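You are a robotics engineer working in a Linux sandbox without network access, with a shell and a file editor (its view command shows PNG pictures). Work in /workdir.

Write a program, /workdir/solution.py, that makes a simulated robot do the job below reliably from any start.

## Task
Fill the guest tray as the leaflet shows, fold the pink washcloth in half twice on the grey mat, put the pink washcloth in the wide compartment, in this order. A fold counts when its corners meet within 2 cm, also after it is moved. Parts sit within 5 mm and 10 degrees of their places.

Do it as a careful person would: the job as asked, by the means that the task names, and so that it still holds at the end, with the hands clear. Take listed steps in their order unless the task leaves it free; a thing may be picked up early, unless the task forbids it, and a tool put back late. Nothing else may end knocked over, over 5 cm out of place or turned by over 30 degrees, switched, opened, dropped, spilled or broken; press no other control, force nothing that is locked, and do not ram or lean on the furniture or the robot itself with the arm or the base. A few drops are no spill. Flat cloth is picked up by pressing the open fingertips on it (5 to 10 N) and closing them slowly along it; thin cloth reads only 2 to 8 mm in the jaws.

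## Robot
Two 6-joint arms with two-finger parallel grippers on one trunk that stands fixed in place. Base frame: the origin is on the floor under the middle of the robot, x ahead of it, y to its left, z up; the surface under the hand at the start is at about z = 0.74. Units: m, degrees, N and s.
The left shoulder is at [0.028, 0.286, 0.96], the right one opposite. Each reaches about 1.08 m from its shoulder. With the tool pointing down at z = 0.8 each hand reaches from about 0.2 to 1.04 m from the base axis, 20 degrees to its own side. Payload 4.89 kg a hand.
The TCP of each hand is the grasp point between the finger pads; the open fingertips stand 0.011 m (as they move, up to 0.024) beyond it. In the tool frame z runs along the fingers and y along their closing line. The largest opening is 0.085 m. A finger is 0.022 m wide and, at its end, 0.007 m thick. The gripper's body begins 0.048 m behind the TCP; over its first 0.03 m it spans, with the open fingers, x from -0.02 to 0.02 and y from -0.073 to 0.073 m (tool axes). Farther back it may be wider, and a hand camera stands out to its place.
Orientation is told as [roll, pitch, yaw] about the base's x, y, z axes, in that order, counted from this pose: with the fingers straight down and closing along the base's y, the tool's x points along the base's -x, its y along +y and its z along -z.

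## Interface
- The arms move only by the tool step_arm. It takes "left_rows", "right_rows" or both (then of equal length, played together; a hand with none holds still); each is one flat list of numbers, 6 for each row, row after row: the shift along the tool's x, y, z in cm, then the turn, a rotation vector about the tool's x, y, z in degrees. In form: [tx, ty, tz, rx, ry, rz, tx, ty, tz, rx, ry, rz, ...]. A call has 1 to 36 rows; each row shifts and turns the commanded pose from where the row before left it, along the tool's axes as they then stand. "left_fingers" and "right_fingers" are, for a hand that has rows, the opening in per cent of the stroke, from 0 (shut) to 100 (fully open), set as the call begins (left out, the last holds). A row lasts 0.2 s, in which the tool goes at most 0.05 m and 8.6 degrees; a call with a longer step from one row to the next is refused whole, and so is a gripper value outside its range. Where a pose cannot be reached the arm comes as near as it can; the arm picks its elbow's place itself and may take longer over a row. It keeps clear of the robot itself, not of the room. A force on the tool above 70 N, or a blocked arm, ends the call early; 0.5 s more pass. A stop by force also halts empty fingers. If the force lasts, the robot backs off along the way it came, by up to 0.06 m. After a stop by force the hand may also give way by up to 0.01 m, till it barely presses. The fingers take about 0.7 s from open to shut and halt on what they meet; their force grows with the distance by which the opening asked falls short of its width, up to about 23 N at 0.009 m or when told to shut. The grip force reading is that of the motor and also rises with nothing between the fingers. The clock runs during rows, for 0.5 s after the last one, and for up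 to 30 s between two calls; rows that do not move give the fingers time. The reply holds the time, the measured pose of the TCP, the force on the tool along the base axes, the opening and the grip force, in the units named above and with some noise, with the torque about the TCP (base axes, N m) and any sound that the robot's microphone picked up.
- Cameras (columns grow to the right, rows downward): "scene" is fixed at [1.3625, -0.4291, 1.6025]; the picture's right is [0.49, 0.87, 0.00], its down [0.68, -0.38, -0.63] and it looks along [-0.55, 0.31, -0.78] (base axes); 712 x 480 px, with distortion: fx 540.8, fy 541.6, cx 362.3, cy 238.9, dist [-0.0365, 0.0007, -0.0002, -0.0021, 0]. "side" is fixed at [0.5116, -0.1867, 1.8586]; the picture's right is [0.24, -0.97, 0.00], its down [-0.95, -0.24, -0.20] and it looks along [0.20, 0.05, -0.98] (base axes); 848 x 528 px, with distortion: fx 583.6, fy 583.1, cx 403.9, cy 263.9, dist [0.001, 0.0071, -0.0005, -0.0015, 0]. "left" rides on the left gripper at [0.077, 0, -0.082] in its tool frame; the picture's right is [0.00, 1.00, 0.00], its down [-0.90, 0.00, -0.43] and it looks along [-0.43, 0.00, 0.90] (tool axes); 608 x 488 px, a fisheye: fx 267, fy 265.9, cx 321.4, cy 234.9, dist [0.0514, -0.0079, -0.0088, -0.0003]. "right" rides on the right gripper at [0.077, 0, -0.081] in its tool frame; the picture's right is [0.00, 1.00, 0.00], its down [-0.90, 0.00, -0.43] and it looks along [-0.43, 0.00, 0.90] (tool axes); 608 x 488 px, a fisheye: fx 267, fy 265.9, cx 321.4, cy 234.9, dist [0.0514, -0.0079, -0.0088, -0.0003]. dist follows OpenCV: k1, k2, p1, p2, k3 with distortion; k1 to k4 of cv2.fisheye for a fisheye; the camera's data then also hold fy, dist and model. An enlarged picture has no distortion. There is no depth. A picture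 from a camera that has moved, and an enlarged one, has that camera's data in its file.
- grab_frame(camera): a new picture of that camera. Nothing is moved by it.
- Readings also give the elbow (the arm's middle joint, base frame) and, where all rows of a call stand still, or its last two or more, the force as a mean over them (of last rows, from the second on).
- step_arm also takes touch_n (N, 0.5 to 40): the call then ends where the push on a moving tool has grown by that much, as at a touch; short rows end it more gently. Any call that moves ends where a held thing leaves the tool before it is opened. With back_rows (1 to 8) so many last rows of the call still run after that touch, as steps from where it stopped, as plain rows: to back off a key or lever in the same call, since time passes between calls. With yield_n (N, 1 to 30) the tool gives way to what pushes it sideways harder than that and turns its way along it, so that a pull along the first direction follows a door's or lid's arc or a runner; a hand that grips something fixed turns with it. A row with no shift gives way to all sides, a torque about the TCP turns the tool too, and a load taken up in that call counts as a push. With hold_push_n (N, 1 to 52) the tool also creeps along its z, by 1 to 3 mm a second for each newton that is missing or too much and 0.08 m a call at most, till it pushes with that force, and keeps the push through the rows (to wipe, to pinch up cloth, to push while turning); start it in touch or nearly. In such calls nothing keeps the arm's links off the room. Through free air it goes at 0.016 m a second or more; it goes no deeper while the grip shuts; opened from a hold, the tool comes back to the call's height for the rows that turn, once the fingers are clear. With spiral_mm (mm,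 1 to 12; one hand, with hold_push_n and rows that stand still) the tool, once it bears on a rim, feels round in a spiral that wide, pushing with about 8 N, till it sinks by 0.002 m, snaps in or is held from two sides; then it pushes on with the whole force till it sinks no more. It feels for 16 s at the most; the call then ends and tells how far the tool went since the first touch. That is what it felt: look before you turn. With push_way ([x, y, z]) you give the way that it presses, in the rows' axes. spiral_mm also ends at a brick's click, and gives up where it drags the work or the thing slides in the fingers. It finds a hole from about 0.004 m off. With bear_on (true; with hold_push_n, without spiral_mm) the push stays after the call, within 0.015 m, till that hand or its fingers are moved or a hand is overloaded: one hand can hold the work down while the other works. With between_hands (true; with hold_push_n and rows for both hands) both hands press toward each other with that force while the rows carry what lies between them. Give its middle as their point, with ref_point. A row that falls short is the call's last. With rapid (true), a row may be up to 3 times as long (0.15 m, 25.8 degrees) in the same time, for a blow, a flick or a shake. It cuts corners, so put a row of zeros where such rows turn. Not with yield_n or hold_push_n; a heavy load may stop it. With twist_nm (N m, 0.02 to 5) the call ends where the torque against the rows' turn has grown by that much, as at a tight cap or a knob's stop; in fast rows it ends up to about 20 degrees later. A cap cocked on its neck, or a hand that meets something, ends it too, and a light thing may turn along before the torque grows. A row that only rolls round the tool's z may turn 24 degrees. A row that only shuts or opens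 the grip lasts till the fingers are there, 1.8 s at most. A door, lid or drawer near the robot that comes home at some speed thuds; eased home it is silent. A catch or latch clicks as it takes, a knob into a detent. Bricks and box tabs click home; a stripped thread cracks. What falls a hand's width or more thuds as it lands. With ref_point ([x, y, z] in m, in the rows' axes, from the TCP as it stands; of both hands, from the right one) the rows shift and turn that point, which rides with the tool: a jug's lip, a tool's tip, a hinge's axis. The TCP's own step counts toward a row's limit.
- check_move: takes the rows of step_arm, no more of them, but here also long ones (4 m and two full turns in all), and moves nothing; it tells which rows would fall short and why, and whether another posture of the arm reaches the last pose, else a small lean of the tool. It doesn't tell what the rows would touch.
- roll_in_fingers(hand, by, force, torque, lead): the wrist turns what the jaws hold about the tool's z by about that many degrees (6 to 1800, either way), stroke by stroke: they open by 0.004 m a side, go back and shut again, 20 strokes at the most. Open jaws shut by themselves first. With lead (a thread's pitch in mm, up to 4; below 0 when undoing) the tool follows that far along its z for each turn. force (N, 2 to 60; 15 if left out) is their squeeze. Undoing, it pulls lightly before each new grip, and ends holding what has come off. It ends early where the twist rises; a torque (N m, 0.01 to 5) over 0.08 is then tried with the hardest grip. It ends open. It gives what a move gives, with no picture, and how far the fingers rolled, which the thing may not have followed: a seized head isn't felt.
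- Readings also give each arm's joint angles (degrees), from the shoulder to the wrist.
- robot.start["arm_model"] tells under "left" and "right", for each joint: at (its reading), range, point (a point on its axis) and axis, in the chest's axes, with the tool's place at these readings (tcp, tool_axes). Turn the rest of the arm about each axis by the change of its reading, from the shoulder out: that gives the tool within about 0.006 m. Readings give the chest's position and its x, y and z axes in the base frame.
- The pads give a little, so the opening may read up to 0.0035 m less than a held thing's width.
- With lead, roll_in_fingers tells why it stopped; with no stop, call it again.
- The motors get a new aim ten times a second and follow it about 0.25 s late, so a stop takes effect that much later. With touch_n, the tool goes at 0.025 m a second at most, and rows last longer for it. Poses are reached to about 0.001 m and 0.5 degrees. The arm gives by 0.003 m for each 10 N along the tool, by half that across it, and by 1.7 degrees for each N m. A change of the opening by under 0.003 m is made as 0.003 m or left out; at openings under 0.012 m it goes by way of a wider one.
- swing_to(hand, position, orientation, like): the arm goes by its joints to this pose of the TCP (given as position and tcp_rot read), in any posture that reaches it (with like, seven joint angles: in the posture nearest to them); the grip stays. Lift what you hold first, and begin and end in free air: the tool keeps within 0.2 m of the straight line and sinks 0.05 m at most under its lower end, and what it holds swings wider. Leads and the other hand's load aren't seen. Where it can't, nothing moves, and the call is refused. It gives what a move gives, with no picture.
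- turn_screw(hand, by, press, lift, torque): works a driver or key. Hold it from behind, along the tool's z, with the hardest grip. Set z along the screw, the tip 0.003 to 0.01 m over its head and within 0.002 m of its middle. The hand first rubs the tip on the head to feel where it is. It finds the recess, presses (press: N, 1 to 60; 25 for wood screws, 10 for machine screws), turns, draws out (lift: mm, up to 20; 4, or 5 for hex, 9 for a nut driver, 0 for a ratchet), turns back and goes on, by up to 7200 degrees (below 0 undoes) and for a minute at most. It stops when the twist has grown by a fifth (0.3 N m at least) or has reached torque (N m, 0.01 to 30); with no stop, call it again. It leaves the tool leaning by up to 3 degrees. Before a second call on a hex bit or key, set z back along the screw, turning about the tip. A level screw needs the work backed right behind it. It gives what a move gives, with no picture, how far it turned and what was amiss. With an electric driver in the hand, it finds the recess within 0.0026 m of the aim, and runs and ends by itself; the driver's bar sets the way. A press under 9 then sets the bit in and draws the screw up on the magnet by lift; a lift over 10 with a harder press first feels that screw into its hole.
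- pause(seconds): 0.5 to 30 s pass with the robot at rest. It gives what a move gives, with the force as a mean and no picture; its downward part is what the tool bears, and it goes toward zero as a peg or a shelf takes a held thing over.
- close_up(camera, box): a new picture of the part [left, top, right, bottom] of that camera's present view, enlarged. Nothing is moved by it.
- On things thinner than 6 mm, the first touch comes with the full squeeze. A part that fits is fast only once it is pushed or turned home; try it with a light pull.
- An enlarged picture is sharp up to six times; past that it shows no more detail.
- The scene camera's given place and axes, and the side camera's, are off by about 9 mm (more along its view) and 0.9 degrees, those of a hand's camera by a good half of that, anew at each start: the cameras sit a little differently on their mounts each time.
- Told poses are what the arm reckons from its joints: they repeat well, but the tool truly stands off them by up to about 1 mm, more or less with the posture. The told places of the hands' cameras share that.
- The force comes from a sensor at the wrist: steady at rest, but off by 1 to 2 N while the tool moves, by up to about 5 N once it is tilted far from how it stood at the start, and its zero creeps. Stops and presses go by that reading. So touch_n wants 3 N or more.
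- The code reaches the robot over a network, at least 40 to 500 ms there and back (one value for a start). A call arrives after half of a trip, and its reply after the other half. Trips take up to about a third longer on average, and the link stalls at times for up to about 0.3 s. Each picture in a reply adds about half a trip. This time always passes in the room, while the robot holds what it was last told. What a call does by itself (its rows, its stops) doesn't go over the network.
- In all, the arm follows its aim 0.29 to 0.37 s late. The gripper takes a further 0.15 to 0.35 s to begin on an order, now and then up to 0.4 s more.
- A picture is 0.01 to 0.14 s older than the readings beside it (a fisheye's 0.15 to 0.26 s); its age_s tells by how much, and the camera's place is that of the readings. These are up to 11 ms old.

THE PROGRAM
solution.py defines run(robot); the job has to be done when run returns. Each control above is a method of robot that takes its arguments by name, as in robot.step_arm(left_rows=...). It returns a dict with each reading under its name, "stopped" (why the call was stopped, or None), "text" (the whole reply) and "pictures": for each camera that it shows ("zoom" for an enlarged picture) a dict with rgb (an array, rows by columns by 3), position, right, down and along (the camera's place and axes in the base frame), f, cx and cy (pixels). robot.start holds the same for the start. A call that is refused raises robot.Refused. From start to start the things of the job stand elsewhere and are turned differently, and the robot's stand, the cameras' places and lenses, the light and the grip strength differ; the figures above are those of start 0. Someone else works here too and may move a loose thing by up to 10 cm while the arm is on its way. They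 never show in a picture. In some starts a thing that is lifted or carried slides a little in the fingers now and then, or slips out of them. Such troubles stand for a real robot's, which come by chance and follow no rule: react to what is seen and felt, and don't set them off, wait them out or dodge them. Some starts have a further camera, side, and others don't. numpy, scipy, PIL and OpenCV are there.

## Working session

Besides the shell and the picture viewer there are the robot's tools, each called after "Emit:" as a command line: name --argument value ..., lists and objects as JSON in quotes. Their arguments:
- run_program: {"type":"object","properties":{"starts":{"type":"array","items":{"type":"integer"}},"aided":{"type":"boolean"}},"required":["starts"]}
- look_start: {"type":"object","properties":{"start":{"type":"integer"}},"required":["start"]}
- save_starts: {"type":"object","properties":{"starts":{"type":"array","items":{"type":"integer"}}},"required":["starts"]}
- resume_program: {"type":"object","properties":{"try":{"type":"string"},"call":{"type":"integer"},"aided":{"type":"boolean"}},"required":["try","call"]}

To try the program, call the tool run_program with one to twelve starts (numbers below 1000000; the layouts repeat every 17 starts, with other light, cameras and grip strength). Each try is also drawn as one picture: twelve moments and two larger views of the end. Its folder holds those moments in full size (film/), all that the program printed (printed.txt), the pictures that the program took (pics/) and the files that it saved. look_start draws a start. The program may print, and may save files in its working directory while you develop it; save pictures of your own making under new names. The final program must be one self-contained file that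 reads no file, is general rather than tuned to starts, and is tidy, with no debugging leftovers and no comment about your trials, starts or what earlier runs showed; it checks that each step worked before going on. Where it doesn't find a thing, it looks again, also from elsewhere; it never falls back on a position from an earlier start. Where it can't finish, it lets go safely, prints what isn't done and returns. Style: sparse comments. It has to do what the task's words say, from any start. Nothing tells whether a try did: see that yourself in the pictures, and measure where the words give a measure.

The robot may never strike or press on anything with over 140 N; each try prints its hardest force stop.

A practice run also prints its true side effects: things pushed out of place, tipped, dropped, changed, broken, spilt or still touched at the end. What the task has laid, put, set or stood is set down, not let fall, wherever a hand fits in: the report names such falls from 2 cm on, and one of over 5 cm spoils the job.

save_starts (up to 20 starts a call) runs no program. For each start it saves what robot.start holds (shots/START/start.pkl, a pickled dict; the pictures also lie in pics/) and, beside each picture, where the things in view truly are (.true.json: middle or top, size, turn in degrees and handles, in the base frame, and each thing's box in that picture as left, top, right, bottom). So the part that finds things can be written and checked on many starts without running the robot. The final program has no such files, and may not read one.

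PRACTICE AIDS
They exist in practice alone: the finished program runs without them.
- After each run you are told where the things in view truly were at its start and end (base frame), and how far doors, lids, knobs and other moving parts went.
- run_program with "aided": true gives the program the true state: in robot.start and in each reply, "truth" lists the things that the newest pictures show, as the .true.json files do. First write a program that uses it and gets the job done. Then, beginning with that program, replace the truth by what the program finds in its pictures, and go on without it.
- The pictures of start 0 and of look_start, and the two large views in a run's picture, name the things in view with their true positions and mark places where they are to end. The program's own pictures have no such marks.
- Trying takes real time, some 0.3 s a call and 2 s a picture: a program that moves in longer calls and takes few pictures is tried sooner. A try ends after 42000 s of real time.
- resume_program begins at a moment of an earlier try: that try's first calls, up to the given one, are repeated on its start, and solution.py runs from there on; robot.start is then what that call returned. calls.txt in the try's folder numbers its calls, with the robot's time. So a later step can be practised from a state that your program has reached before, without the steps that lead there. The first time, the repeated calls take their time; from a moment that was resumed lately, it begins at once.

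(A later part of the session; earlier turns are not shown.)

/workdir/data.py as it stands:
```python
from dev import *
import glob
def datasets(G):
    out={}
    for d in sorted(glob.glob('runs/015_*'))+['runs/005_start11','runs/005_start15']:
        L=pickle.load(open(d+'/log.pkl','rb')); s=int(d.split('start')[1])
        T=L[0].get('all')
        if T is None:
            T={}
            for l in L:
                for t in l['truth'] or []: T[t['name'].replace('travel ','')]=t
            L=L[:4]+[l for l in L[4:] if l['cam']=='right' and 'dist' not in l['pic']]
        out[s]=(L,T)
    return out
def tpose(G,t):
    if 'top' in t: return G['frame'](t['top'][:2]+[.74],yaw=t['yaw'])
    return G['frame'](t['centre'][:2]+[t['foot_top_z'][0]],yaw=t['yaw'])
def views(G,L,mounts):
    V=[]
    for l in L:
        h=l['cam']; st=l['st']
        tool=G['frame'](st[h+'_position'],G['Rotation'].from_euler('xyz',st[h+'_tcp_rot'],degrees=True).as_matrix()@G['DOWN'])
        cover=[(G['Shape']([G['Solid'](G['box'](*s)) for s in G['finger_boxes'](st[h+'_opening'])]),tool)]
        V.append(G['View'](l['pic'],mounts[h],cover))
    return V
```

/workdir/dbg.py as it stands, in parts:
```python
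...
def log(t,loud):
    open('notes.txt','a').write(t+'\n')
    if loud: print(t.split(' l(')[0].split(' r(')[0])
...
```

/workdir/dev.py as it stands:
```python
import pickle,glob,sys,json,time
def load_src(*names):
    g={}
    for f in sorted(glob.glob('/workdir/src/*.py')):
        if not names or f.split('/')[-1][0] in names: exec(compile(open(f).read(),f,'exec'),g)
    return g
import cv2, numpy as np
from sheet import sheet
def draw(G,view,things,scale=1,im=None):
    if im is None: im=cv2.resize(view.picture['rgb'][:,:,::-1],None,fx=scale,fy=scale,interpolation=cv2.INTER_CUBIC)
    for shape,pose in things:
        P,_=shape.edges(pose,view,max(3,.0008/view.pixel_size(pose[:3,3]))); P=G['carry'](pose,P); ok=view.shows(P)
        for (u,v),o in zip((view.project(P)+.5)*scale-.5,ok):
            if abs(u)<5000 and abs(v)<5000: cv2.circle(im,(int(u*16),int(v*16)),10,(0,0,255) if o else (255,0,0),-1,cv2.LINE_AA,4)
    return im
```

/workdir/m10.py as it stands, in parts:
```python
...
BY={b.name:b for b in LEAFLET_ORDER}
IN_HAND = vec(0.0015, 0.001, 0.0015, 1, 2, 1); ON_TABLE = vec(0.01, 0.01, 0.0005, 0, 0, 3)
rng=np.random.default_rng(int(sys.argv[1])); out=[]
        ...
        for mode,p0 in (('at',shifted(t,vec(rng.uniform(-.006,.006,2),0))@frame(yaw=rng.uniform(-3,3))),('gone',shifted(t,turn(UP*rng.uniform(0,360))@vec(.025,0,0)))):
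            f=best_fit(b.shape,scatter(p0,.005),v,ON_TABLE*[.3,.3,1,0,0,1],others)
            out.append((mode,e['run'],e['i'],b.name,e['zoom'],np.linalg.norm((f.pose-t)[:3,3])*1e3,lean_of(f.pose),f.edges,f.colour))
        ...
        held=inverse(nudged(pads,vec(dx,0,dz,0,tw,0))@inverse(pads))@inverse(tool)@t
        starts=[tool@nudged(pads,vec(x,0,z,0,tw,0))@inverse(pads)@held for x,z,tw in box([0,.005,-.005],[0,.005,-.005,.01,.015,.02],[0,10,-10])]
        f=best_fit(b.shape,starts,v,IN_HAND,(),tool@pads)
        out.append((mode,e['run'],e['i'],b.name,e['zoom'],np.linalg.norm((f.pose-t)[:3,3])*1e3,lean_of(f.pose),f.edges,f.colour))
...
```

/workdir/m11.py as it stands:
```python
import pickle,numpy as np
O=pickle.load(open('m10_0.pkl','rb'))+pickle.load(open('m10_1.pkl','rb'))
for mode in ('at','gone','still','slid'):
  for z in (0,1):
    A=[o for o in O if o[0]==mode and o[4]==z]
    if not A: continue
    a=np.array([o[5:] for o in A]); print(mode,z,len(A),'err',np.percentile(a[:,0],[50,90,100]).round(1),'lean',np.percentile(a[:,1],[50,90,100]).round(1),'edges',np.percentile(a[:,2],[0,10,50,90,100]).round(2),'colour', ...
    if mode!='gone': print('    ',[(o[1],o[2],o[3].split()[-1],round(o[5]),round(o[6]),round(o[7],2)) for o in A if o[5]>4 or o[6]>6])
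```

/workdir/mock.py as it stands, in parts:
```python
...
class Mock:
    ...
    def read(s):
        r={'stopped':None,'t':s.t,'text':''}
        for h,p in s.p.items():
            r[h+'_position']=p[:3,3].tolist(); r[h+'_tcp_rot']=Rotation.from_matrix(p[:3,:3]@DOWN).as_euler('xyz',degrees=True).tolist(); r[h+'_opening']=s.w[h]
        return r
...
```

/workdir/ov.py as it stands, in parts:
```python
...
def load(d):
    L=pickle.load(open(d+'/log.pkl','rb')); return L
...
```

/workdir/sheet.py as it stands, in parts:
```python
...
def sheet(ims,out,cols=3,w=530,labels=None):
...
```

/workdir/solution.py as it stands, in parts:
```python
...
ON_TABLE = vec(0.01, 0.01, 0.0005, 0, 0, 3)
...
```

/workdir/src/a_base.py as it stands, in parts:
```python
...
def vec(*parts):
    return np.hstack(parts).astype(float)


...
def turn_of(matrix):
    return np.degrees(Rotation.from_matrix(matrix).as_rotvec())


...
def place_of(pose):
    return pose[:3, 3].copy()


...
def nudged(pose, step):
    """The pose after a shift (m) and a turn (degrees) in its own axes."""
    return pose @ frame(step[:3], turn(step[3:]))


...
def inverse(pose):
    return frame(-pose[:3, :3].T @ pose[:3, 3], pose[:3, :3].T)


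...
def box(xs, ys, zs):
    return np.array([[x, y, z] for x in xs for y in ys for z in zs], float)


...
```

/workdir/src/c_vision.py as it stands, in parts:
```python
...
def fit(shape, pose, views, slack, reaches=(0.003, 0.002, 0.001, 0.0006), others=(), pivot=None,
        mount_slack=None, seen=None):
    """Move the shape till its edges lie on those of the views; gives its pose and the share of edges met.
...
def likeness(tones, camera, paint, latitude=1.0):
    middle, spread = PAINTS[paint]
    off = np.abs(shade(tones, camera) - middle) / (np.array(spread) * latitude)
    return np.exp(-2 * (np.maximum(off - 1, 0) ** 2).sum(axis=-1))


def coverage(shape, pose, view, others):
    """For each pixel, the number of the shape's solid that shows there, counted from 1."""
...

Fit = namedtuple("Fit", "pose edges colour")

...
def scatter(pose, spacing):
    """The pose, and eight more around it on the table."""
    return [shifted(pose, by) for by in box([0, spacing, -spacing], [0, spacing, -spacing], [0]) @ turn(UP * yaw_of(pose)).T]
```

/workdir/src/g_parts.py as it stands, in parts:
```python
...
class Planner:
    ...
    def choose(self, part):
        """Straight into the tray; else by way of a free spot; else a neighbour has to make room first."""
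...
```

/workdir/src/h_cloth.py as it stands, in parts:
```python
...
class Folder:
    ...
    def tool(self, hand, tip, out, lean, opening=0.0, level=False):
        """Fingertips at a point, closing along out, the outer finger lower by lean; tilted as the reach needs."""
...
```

View /workdir/v/s.png

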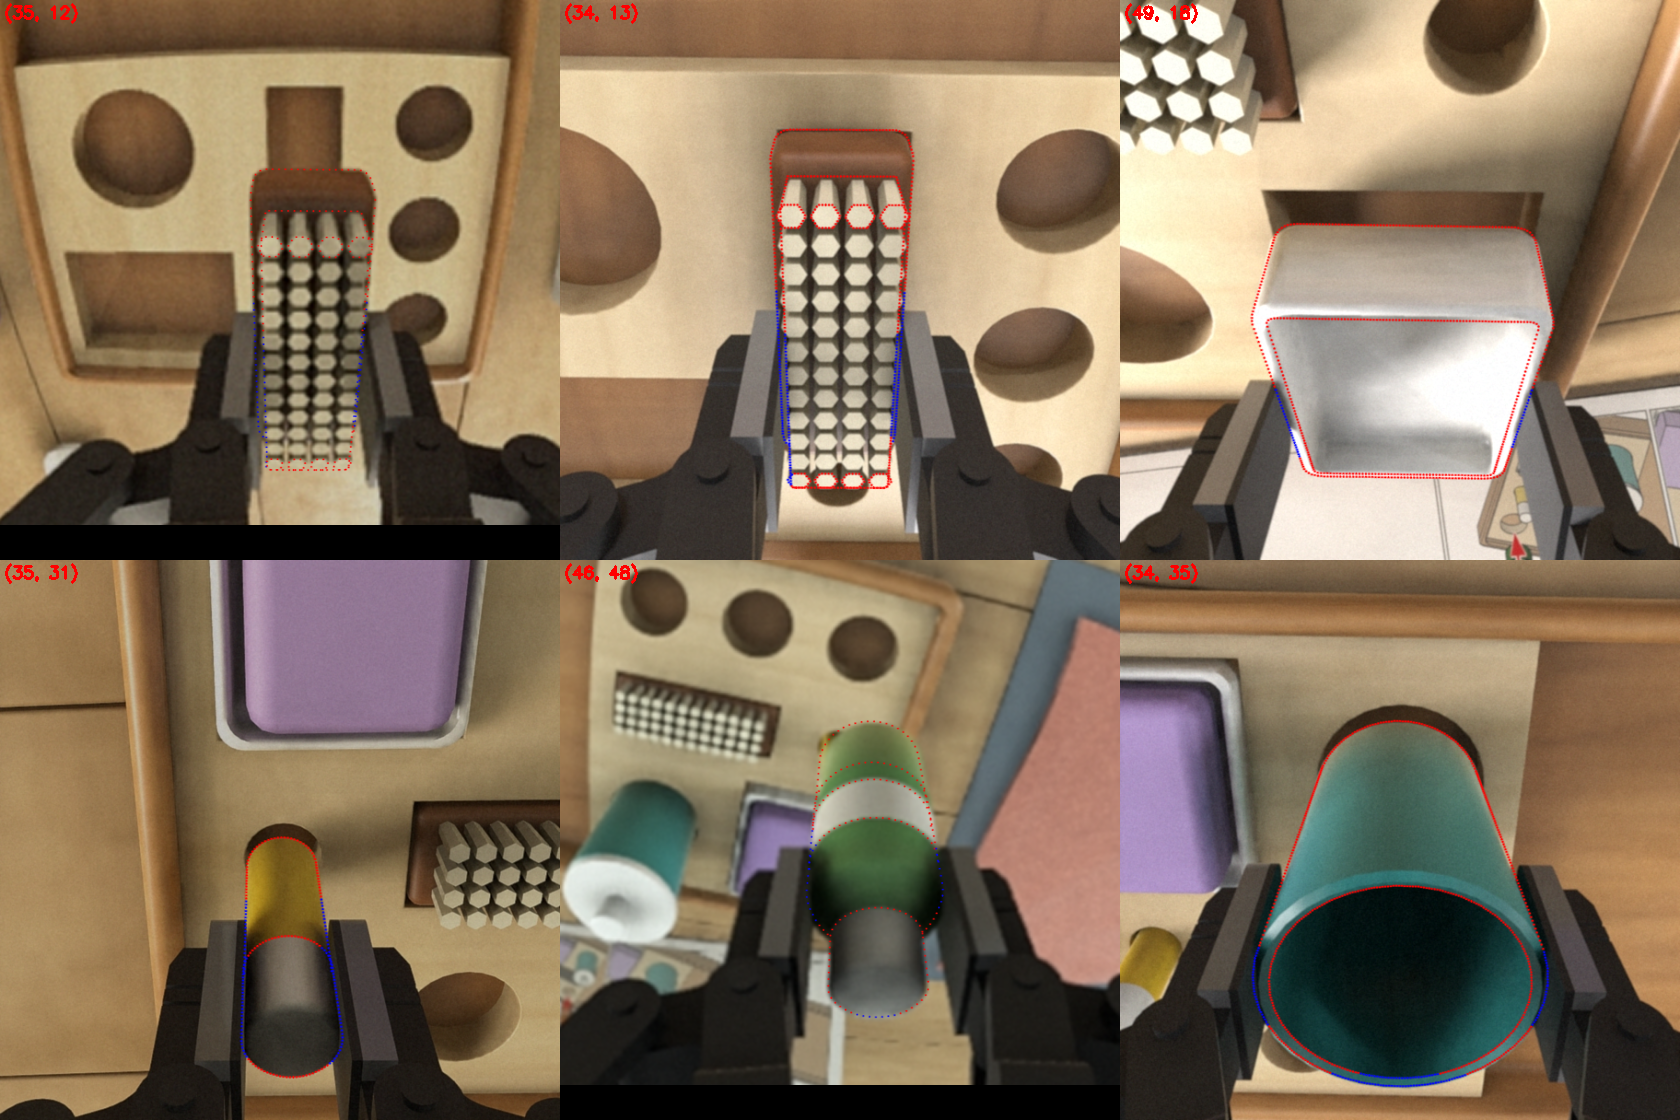

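```bash
cd /workdir && python3 - <<'E'
p='src/c_vision.py'; s=open(p).read()
s=s[:s.index('Fit = namedtuple')]+'''Fit = namedtuple("Fit", "merit pose edges colour")


def best_fit(shape, guess, view, slack, steps, others=(), pivot=None):
    """The fit that edges and colours bear out best; the farther from the guess, the better it has to be.

    The search begins at each of the steps (in the axes of the pivot), and goes on around the best of them.
    """
    pivot = guess if pivot is None else pivot
    tones = view.tones[::2, ::2]
    votes = [0] + [2 * np.max([likeness(tones, view.camera, paint, (4, 1.2, 1.2)) for paint in part.paints], axis=0) - 1
                   for part in shape.parts]
    others = [(hider, at) for hider, at in others if np.linalg.norm((at - guess)[:3, 3]) < 0.12]
    area = np.count_nonzero(coverage(shape, guess, view, others)) + 1

    def trial(start, step, reaches):
        start = nudged(pivot, step) @ inverse(pivot) @ start
        pose, edges = fit(shape, start, [view], slack, reaches, others, pivot)
        colour = np.choose(coverage(shape, pose, view, others), votes).sum() / area
        off = inverse(guess) @ pose
        strain = 4 * np.linalg.norm(place_of(off)) + 0.004 * np.linalg.norm(turn_of(off[:3, :3]))
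        return Fit(edges + 0.6 * colour - strain, pose, edges, colour)

    fits = [trial(guess, step, (0.003, 0.002, 0.001, 0.0006)) for step in steps]
    near = [np.zeros(6)] + [way * step for step in np.diag(slack)[np.ptp(steps, axis=0) > 0] for way in (1, -1)]
    fits += [trial(guess, step, (0.001, 0.0006)) for step in near]
    for count in (4, 2, 1):
        best = sorted(fits, key=lambda found: -found.merit)[:count]
        fits = best + [trial(found.pose, step, (0.0015, 0.001, 0.0006)) for found in best for step in near]
    return max(fits, key=lambda found: found.merit)


def spread(x=(0,), y=(0,), z=(0,), about_y=(0,)):
    return np.array([[a, b, c, 0, d, 0] for a in x for b in y for c in z for d in about_y], float)
'''
open(p,'w').write(s)
p='m10.py'; s=open(p).read()
s=s.replace("best_fit(b.shape,scatter(p0,.005),v,ON_TABLE*[.3,.3,1,0,0,1],others)","best_fit(b.shape,p0,v,vec(.002,.002,.0005,0,0,3),spread([0,.005,-.005],[0,.005,-.005]),others)")
s=s.replace("        starts=[tool@nudged(pads,vec(x,0,z,0,tw,0))@inverse(pads)@held for x,z,tw in box([0,.005,-.005],[0,.005,-.005,.01,.015,.02],[0,10,-10])]\n","")
s=s.replace("best_fit(b.shape,starts,v,IN_HAND,(),tool@pads)","best_fit(b.shape,tool@held,v,IN_HAND,spread([0,.005,-.005],[0],[0,.005,-.005,.01,.015,.02],[0,10,-10]),(),tool@pads)")
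s=s.replace("vec(0.0015, 0.001, 0.0015, 1, 2, 1)","vec(0.0015, 0.001, 0.0015, 1, 3, 1)")
open(p,'w').write(s)
E
export OMP_NUM_THREADS=1 OPENBLAS_NUM_THREADS=1; time (python3 m10.py 0 & python3 m10.py 1; wait); python3 m11.py | sed 's/np.float64//g'
```

```text
at 1 114 err [0.9 1.5 5.1] lean [0. 0. 0.] edges [0.   0.72 0.88 1.   1.  ] colour [0.   0.59 0.88 0.98 1.05]
     [('46', 42, 'lid', 5, 0, (0.89)), ('35', 21, 'soap', 5, 0, 0.0), ('49', 21, 'soap', 5, 0, 0.0), ('51', 39, 'lid', 4, 0, 0.0)]
gone 1 114 err [18.1 27.4 36.6] lean [0. 0. 0.] edges [0.   0.2  0.39 0.64 0.83] colour [-1.04 -0.33  0.46  0.86  1.19]
still 0 92 err [1.2 2.  6.5] lean [0.6 1.6 3.6] edges [0.59 0.67 0.82 0.94 0.99] colour [0.17 0.6  0.87 0.96 1.01]
     [('35', 12, 'brush', 7, 4, (0.74))]
still 1 98 err [1.1 2.4 5.7] lean [0.6 1.2 4.2] edges [0.66 0.73 0.88 1.   1.  ] colour [0.28 0.52 0.85 0.97 1.01]
     [('47', 20, 'dish', 6, 1, (0.72))]
slid 0 92 err [ 1.3  3.6 14. ] lean [ 0.8  2.4 16.5] edges [0.5  0.67 0.82 0.93 1.  ] colour [0.17 0.58 0.84 0.95 1.13]
     [('35', 12, 'brush', 6, 3, (0.73)), ('44', 37, 'lid', 5, 16, (0.71)), ('37', 12, 'brush', 7, 16, (0.69)), ('47', 44, 'bottle', 4, 2, (0.84)), ('49', 35, 'cup', 4, 10, (0.6)), ('35', 35, 'cup', 14, 6, (0.59)), ('49', 17, 'dish', 7, 11, (0.5))]
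slid 1 98 err [ 1.2  3.  10.2] lean [0.7 2.9 8.6] edges [0.53 0.71 0.87 0.99 1.  ] colour [0.25 0.52 0.8  0.93 1.17]
     [('34', 20, 'dish', 10, 5, (0.71)), ('39', 40, 'dish', 10, 2, (0.65)), ('49', 18, 'dish', 7, 6, (0.53)), ('39', 23, 'brush', 7, 9, (0.71)), ('50', 53, 'bottle', 4, 2, (0.72))]
real	5m55.278s
user	11m10.873s
sys	0m0.918s
```

```bash
cd /workdir && cat > m13.py <<'E'
from data import *
ims=[];lab=[]
for s,name in (('46','conditioner'),('51','lotion')):
    L=pickle.load(open('runs/024_start%s/log.pkl'%s,'rb')); last=None
    for i,l in enumerate(L):
        for t in l['truth'] or []:
            if name in t['name'] and (last is None or np.abs(np.array(t['centre'])-last).max()>.002): print(s,i,l['n'],'t%.0f'%l['st']['t'],t['centre'],t['tilt'],t['yaw'],t['size']); last=np.array(t['centre'])
    for i in range(len(L)-12,len(L)-8): 
        if any(name in t['name'] for t in L[i]['truth']) and len(ims)<(2 if s=='46' else 4): ims.append(L[i]['pic']['rgb'][:,:,::-1]); lab.append('%s %d'%(s,i))
sheet(ims,'v/s.png',2,760,lab)
E
python3 m13.py
```

```text
46 0 2 t2 [0.713, 0.155, 0.781] 0 -139.0 [0.03, 0.03, 0.082]
46 53 174 t277 [0.748, 0.099, 0.755] 90 -142.0 [0.03, 0.03, 0.082]
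51 0 2 t3 [0.656, 0.23, 0.781] 0 52.0 [0.03, 0.03, 0.082]
51 48 163 t327 [0.622, 0.294, 0.755] 90 27.0 [0.03, 0.03, 0.082]
```

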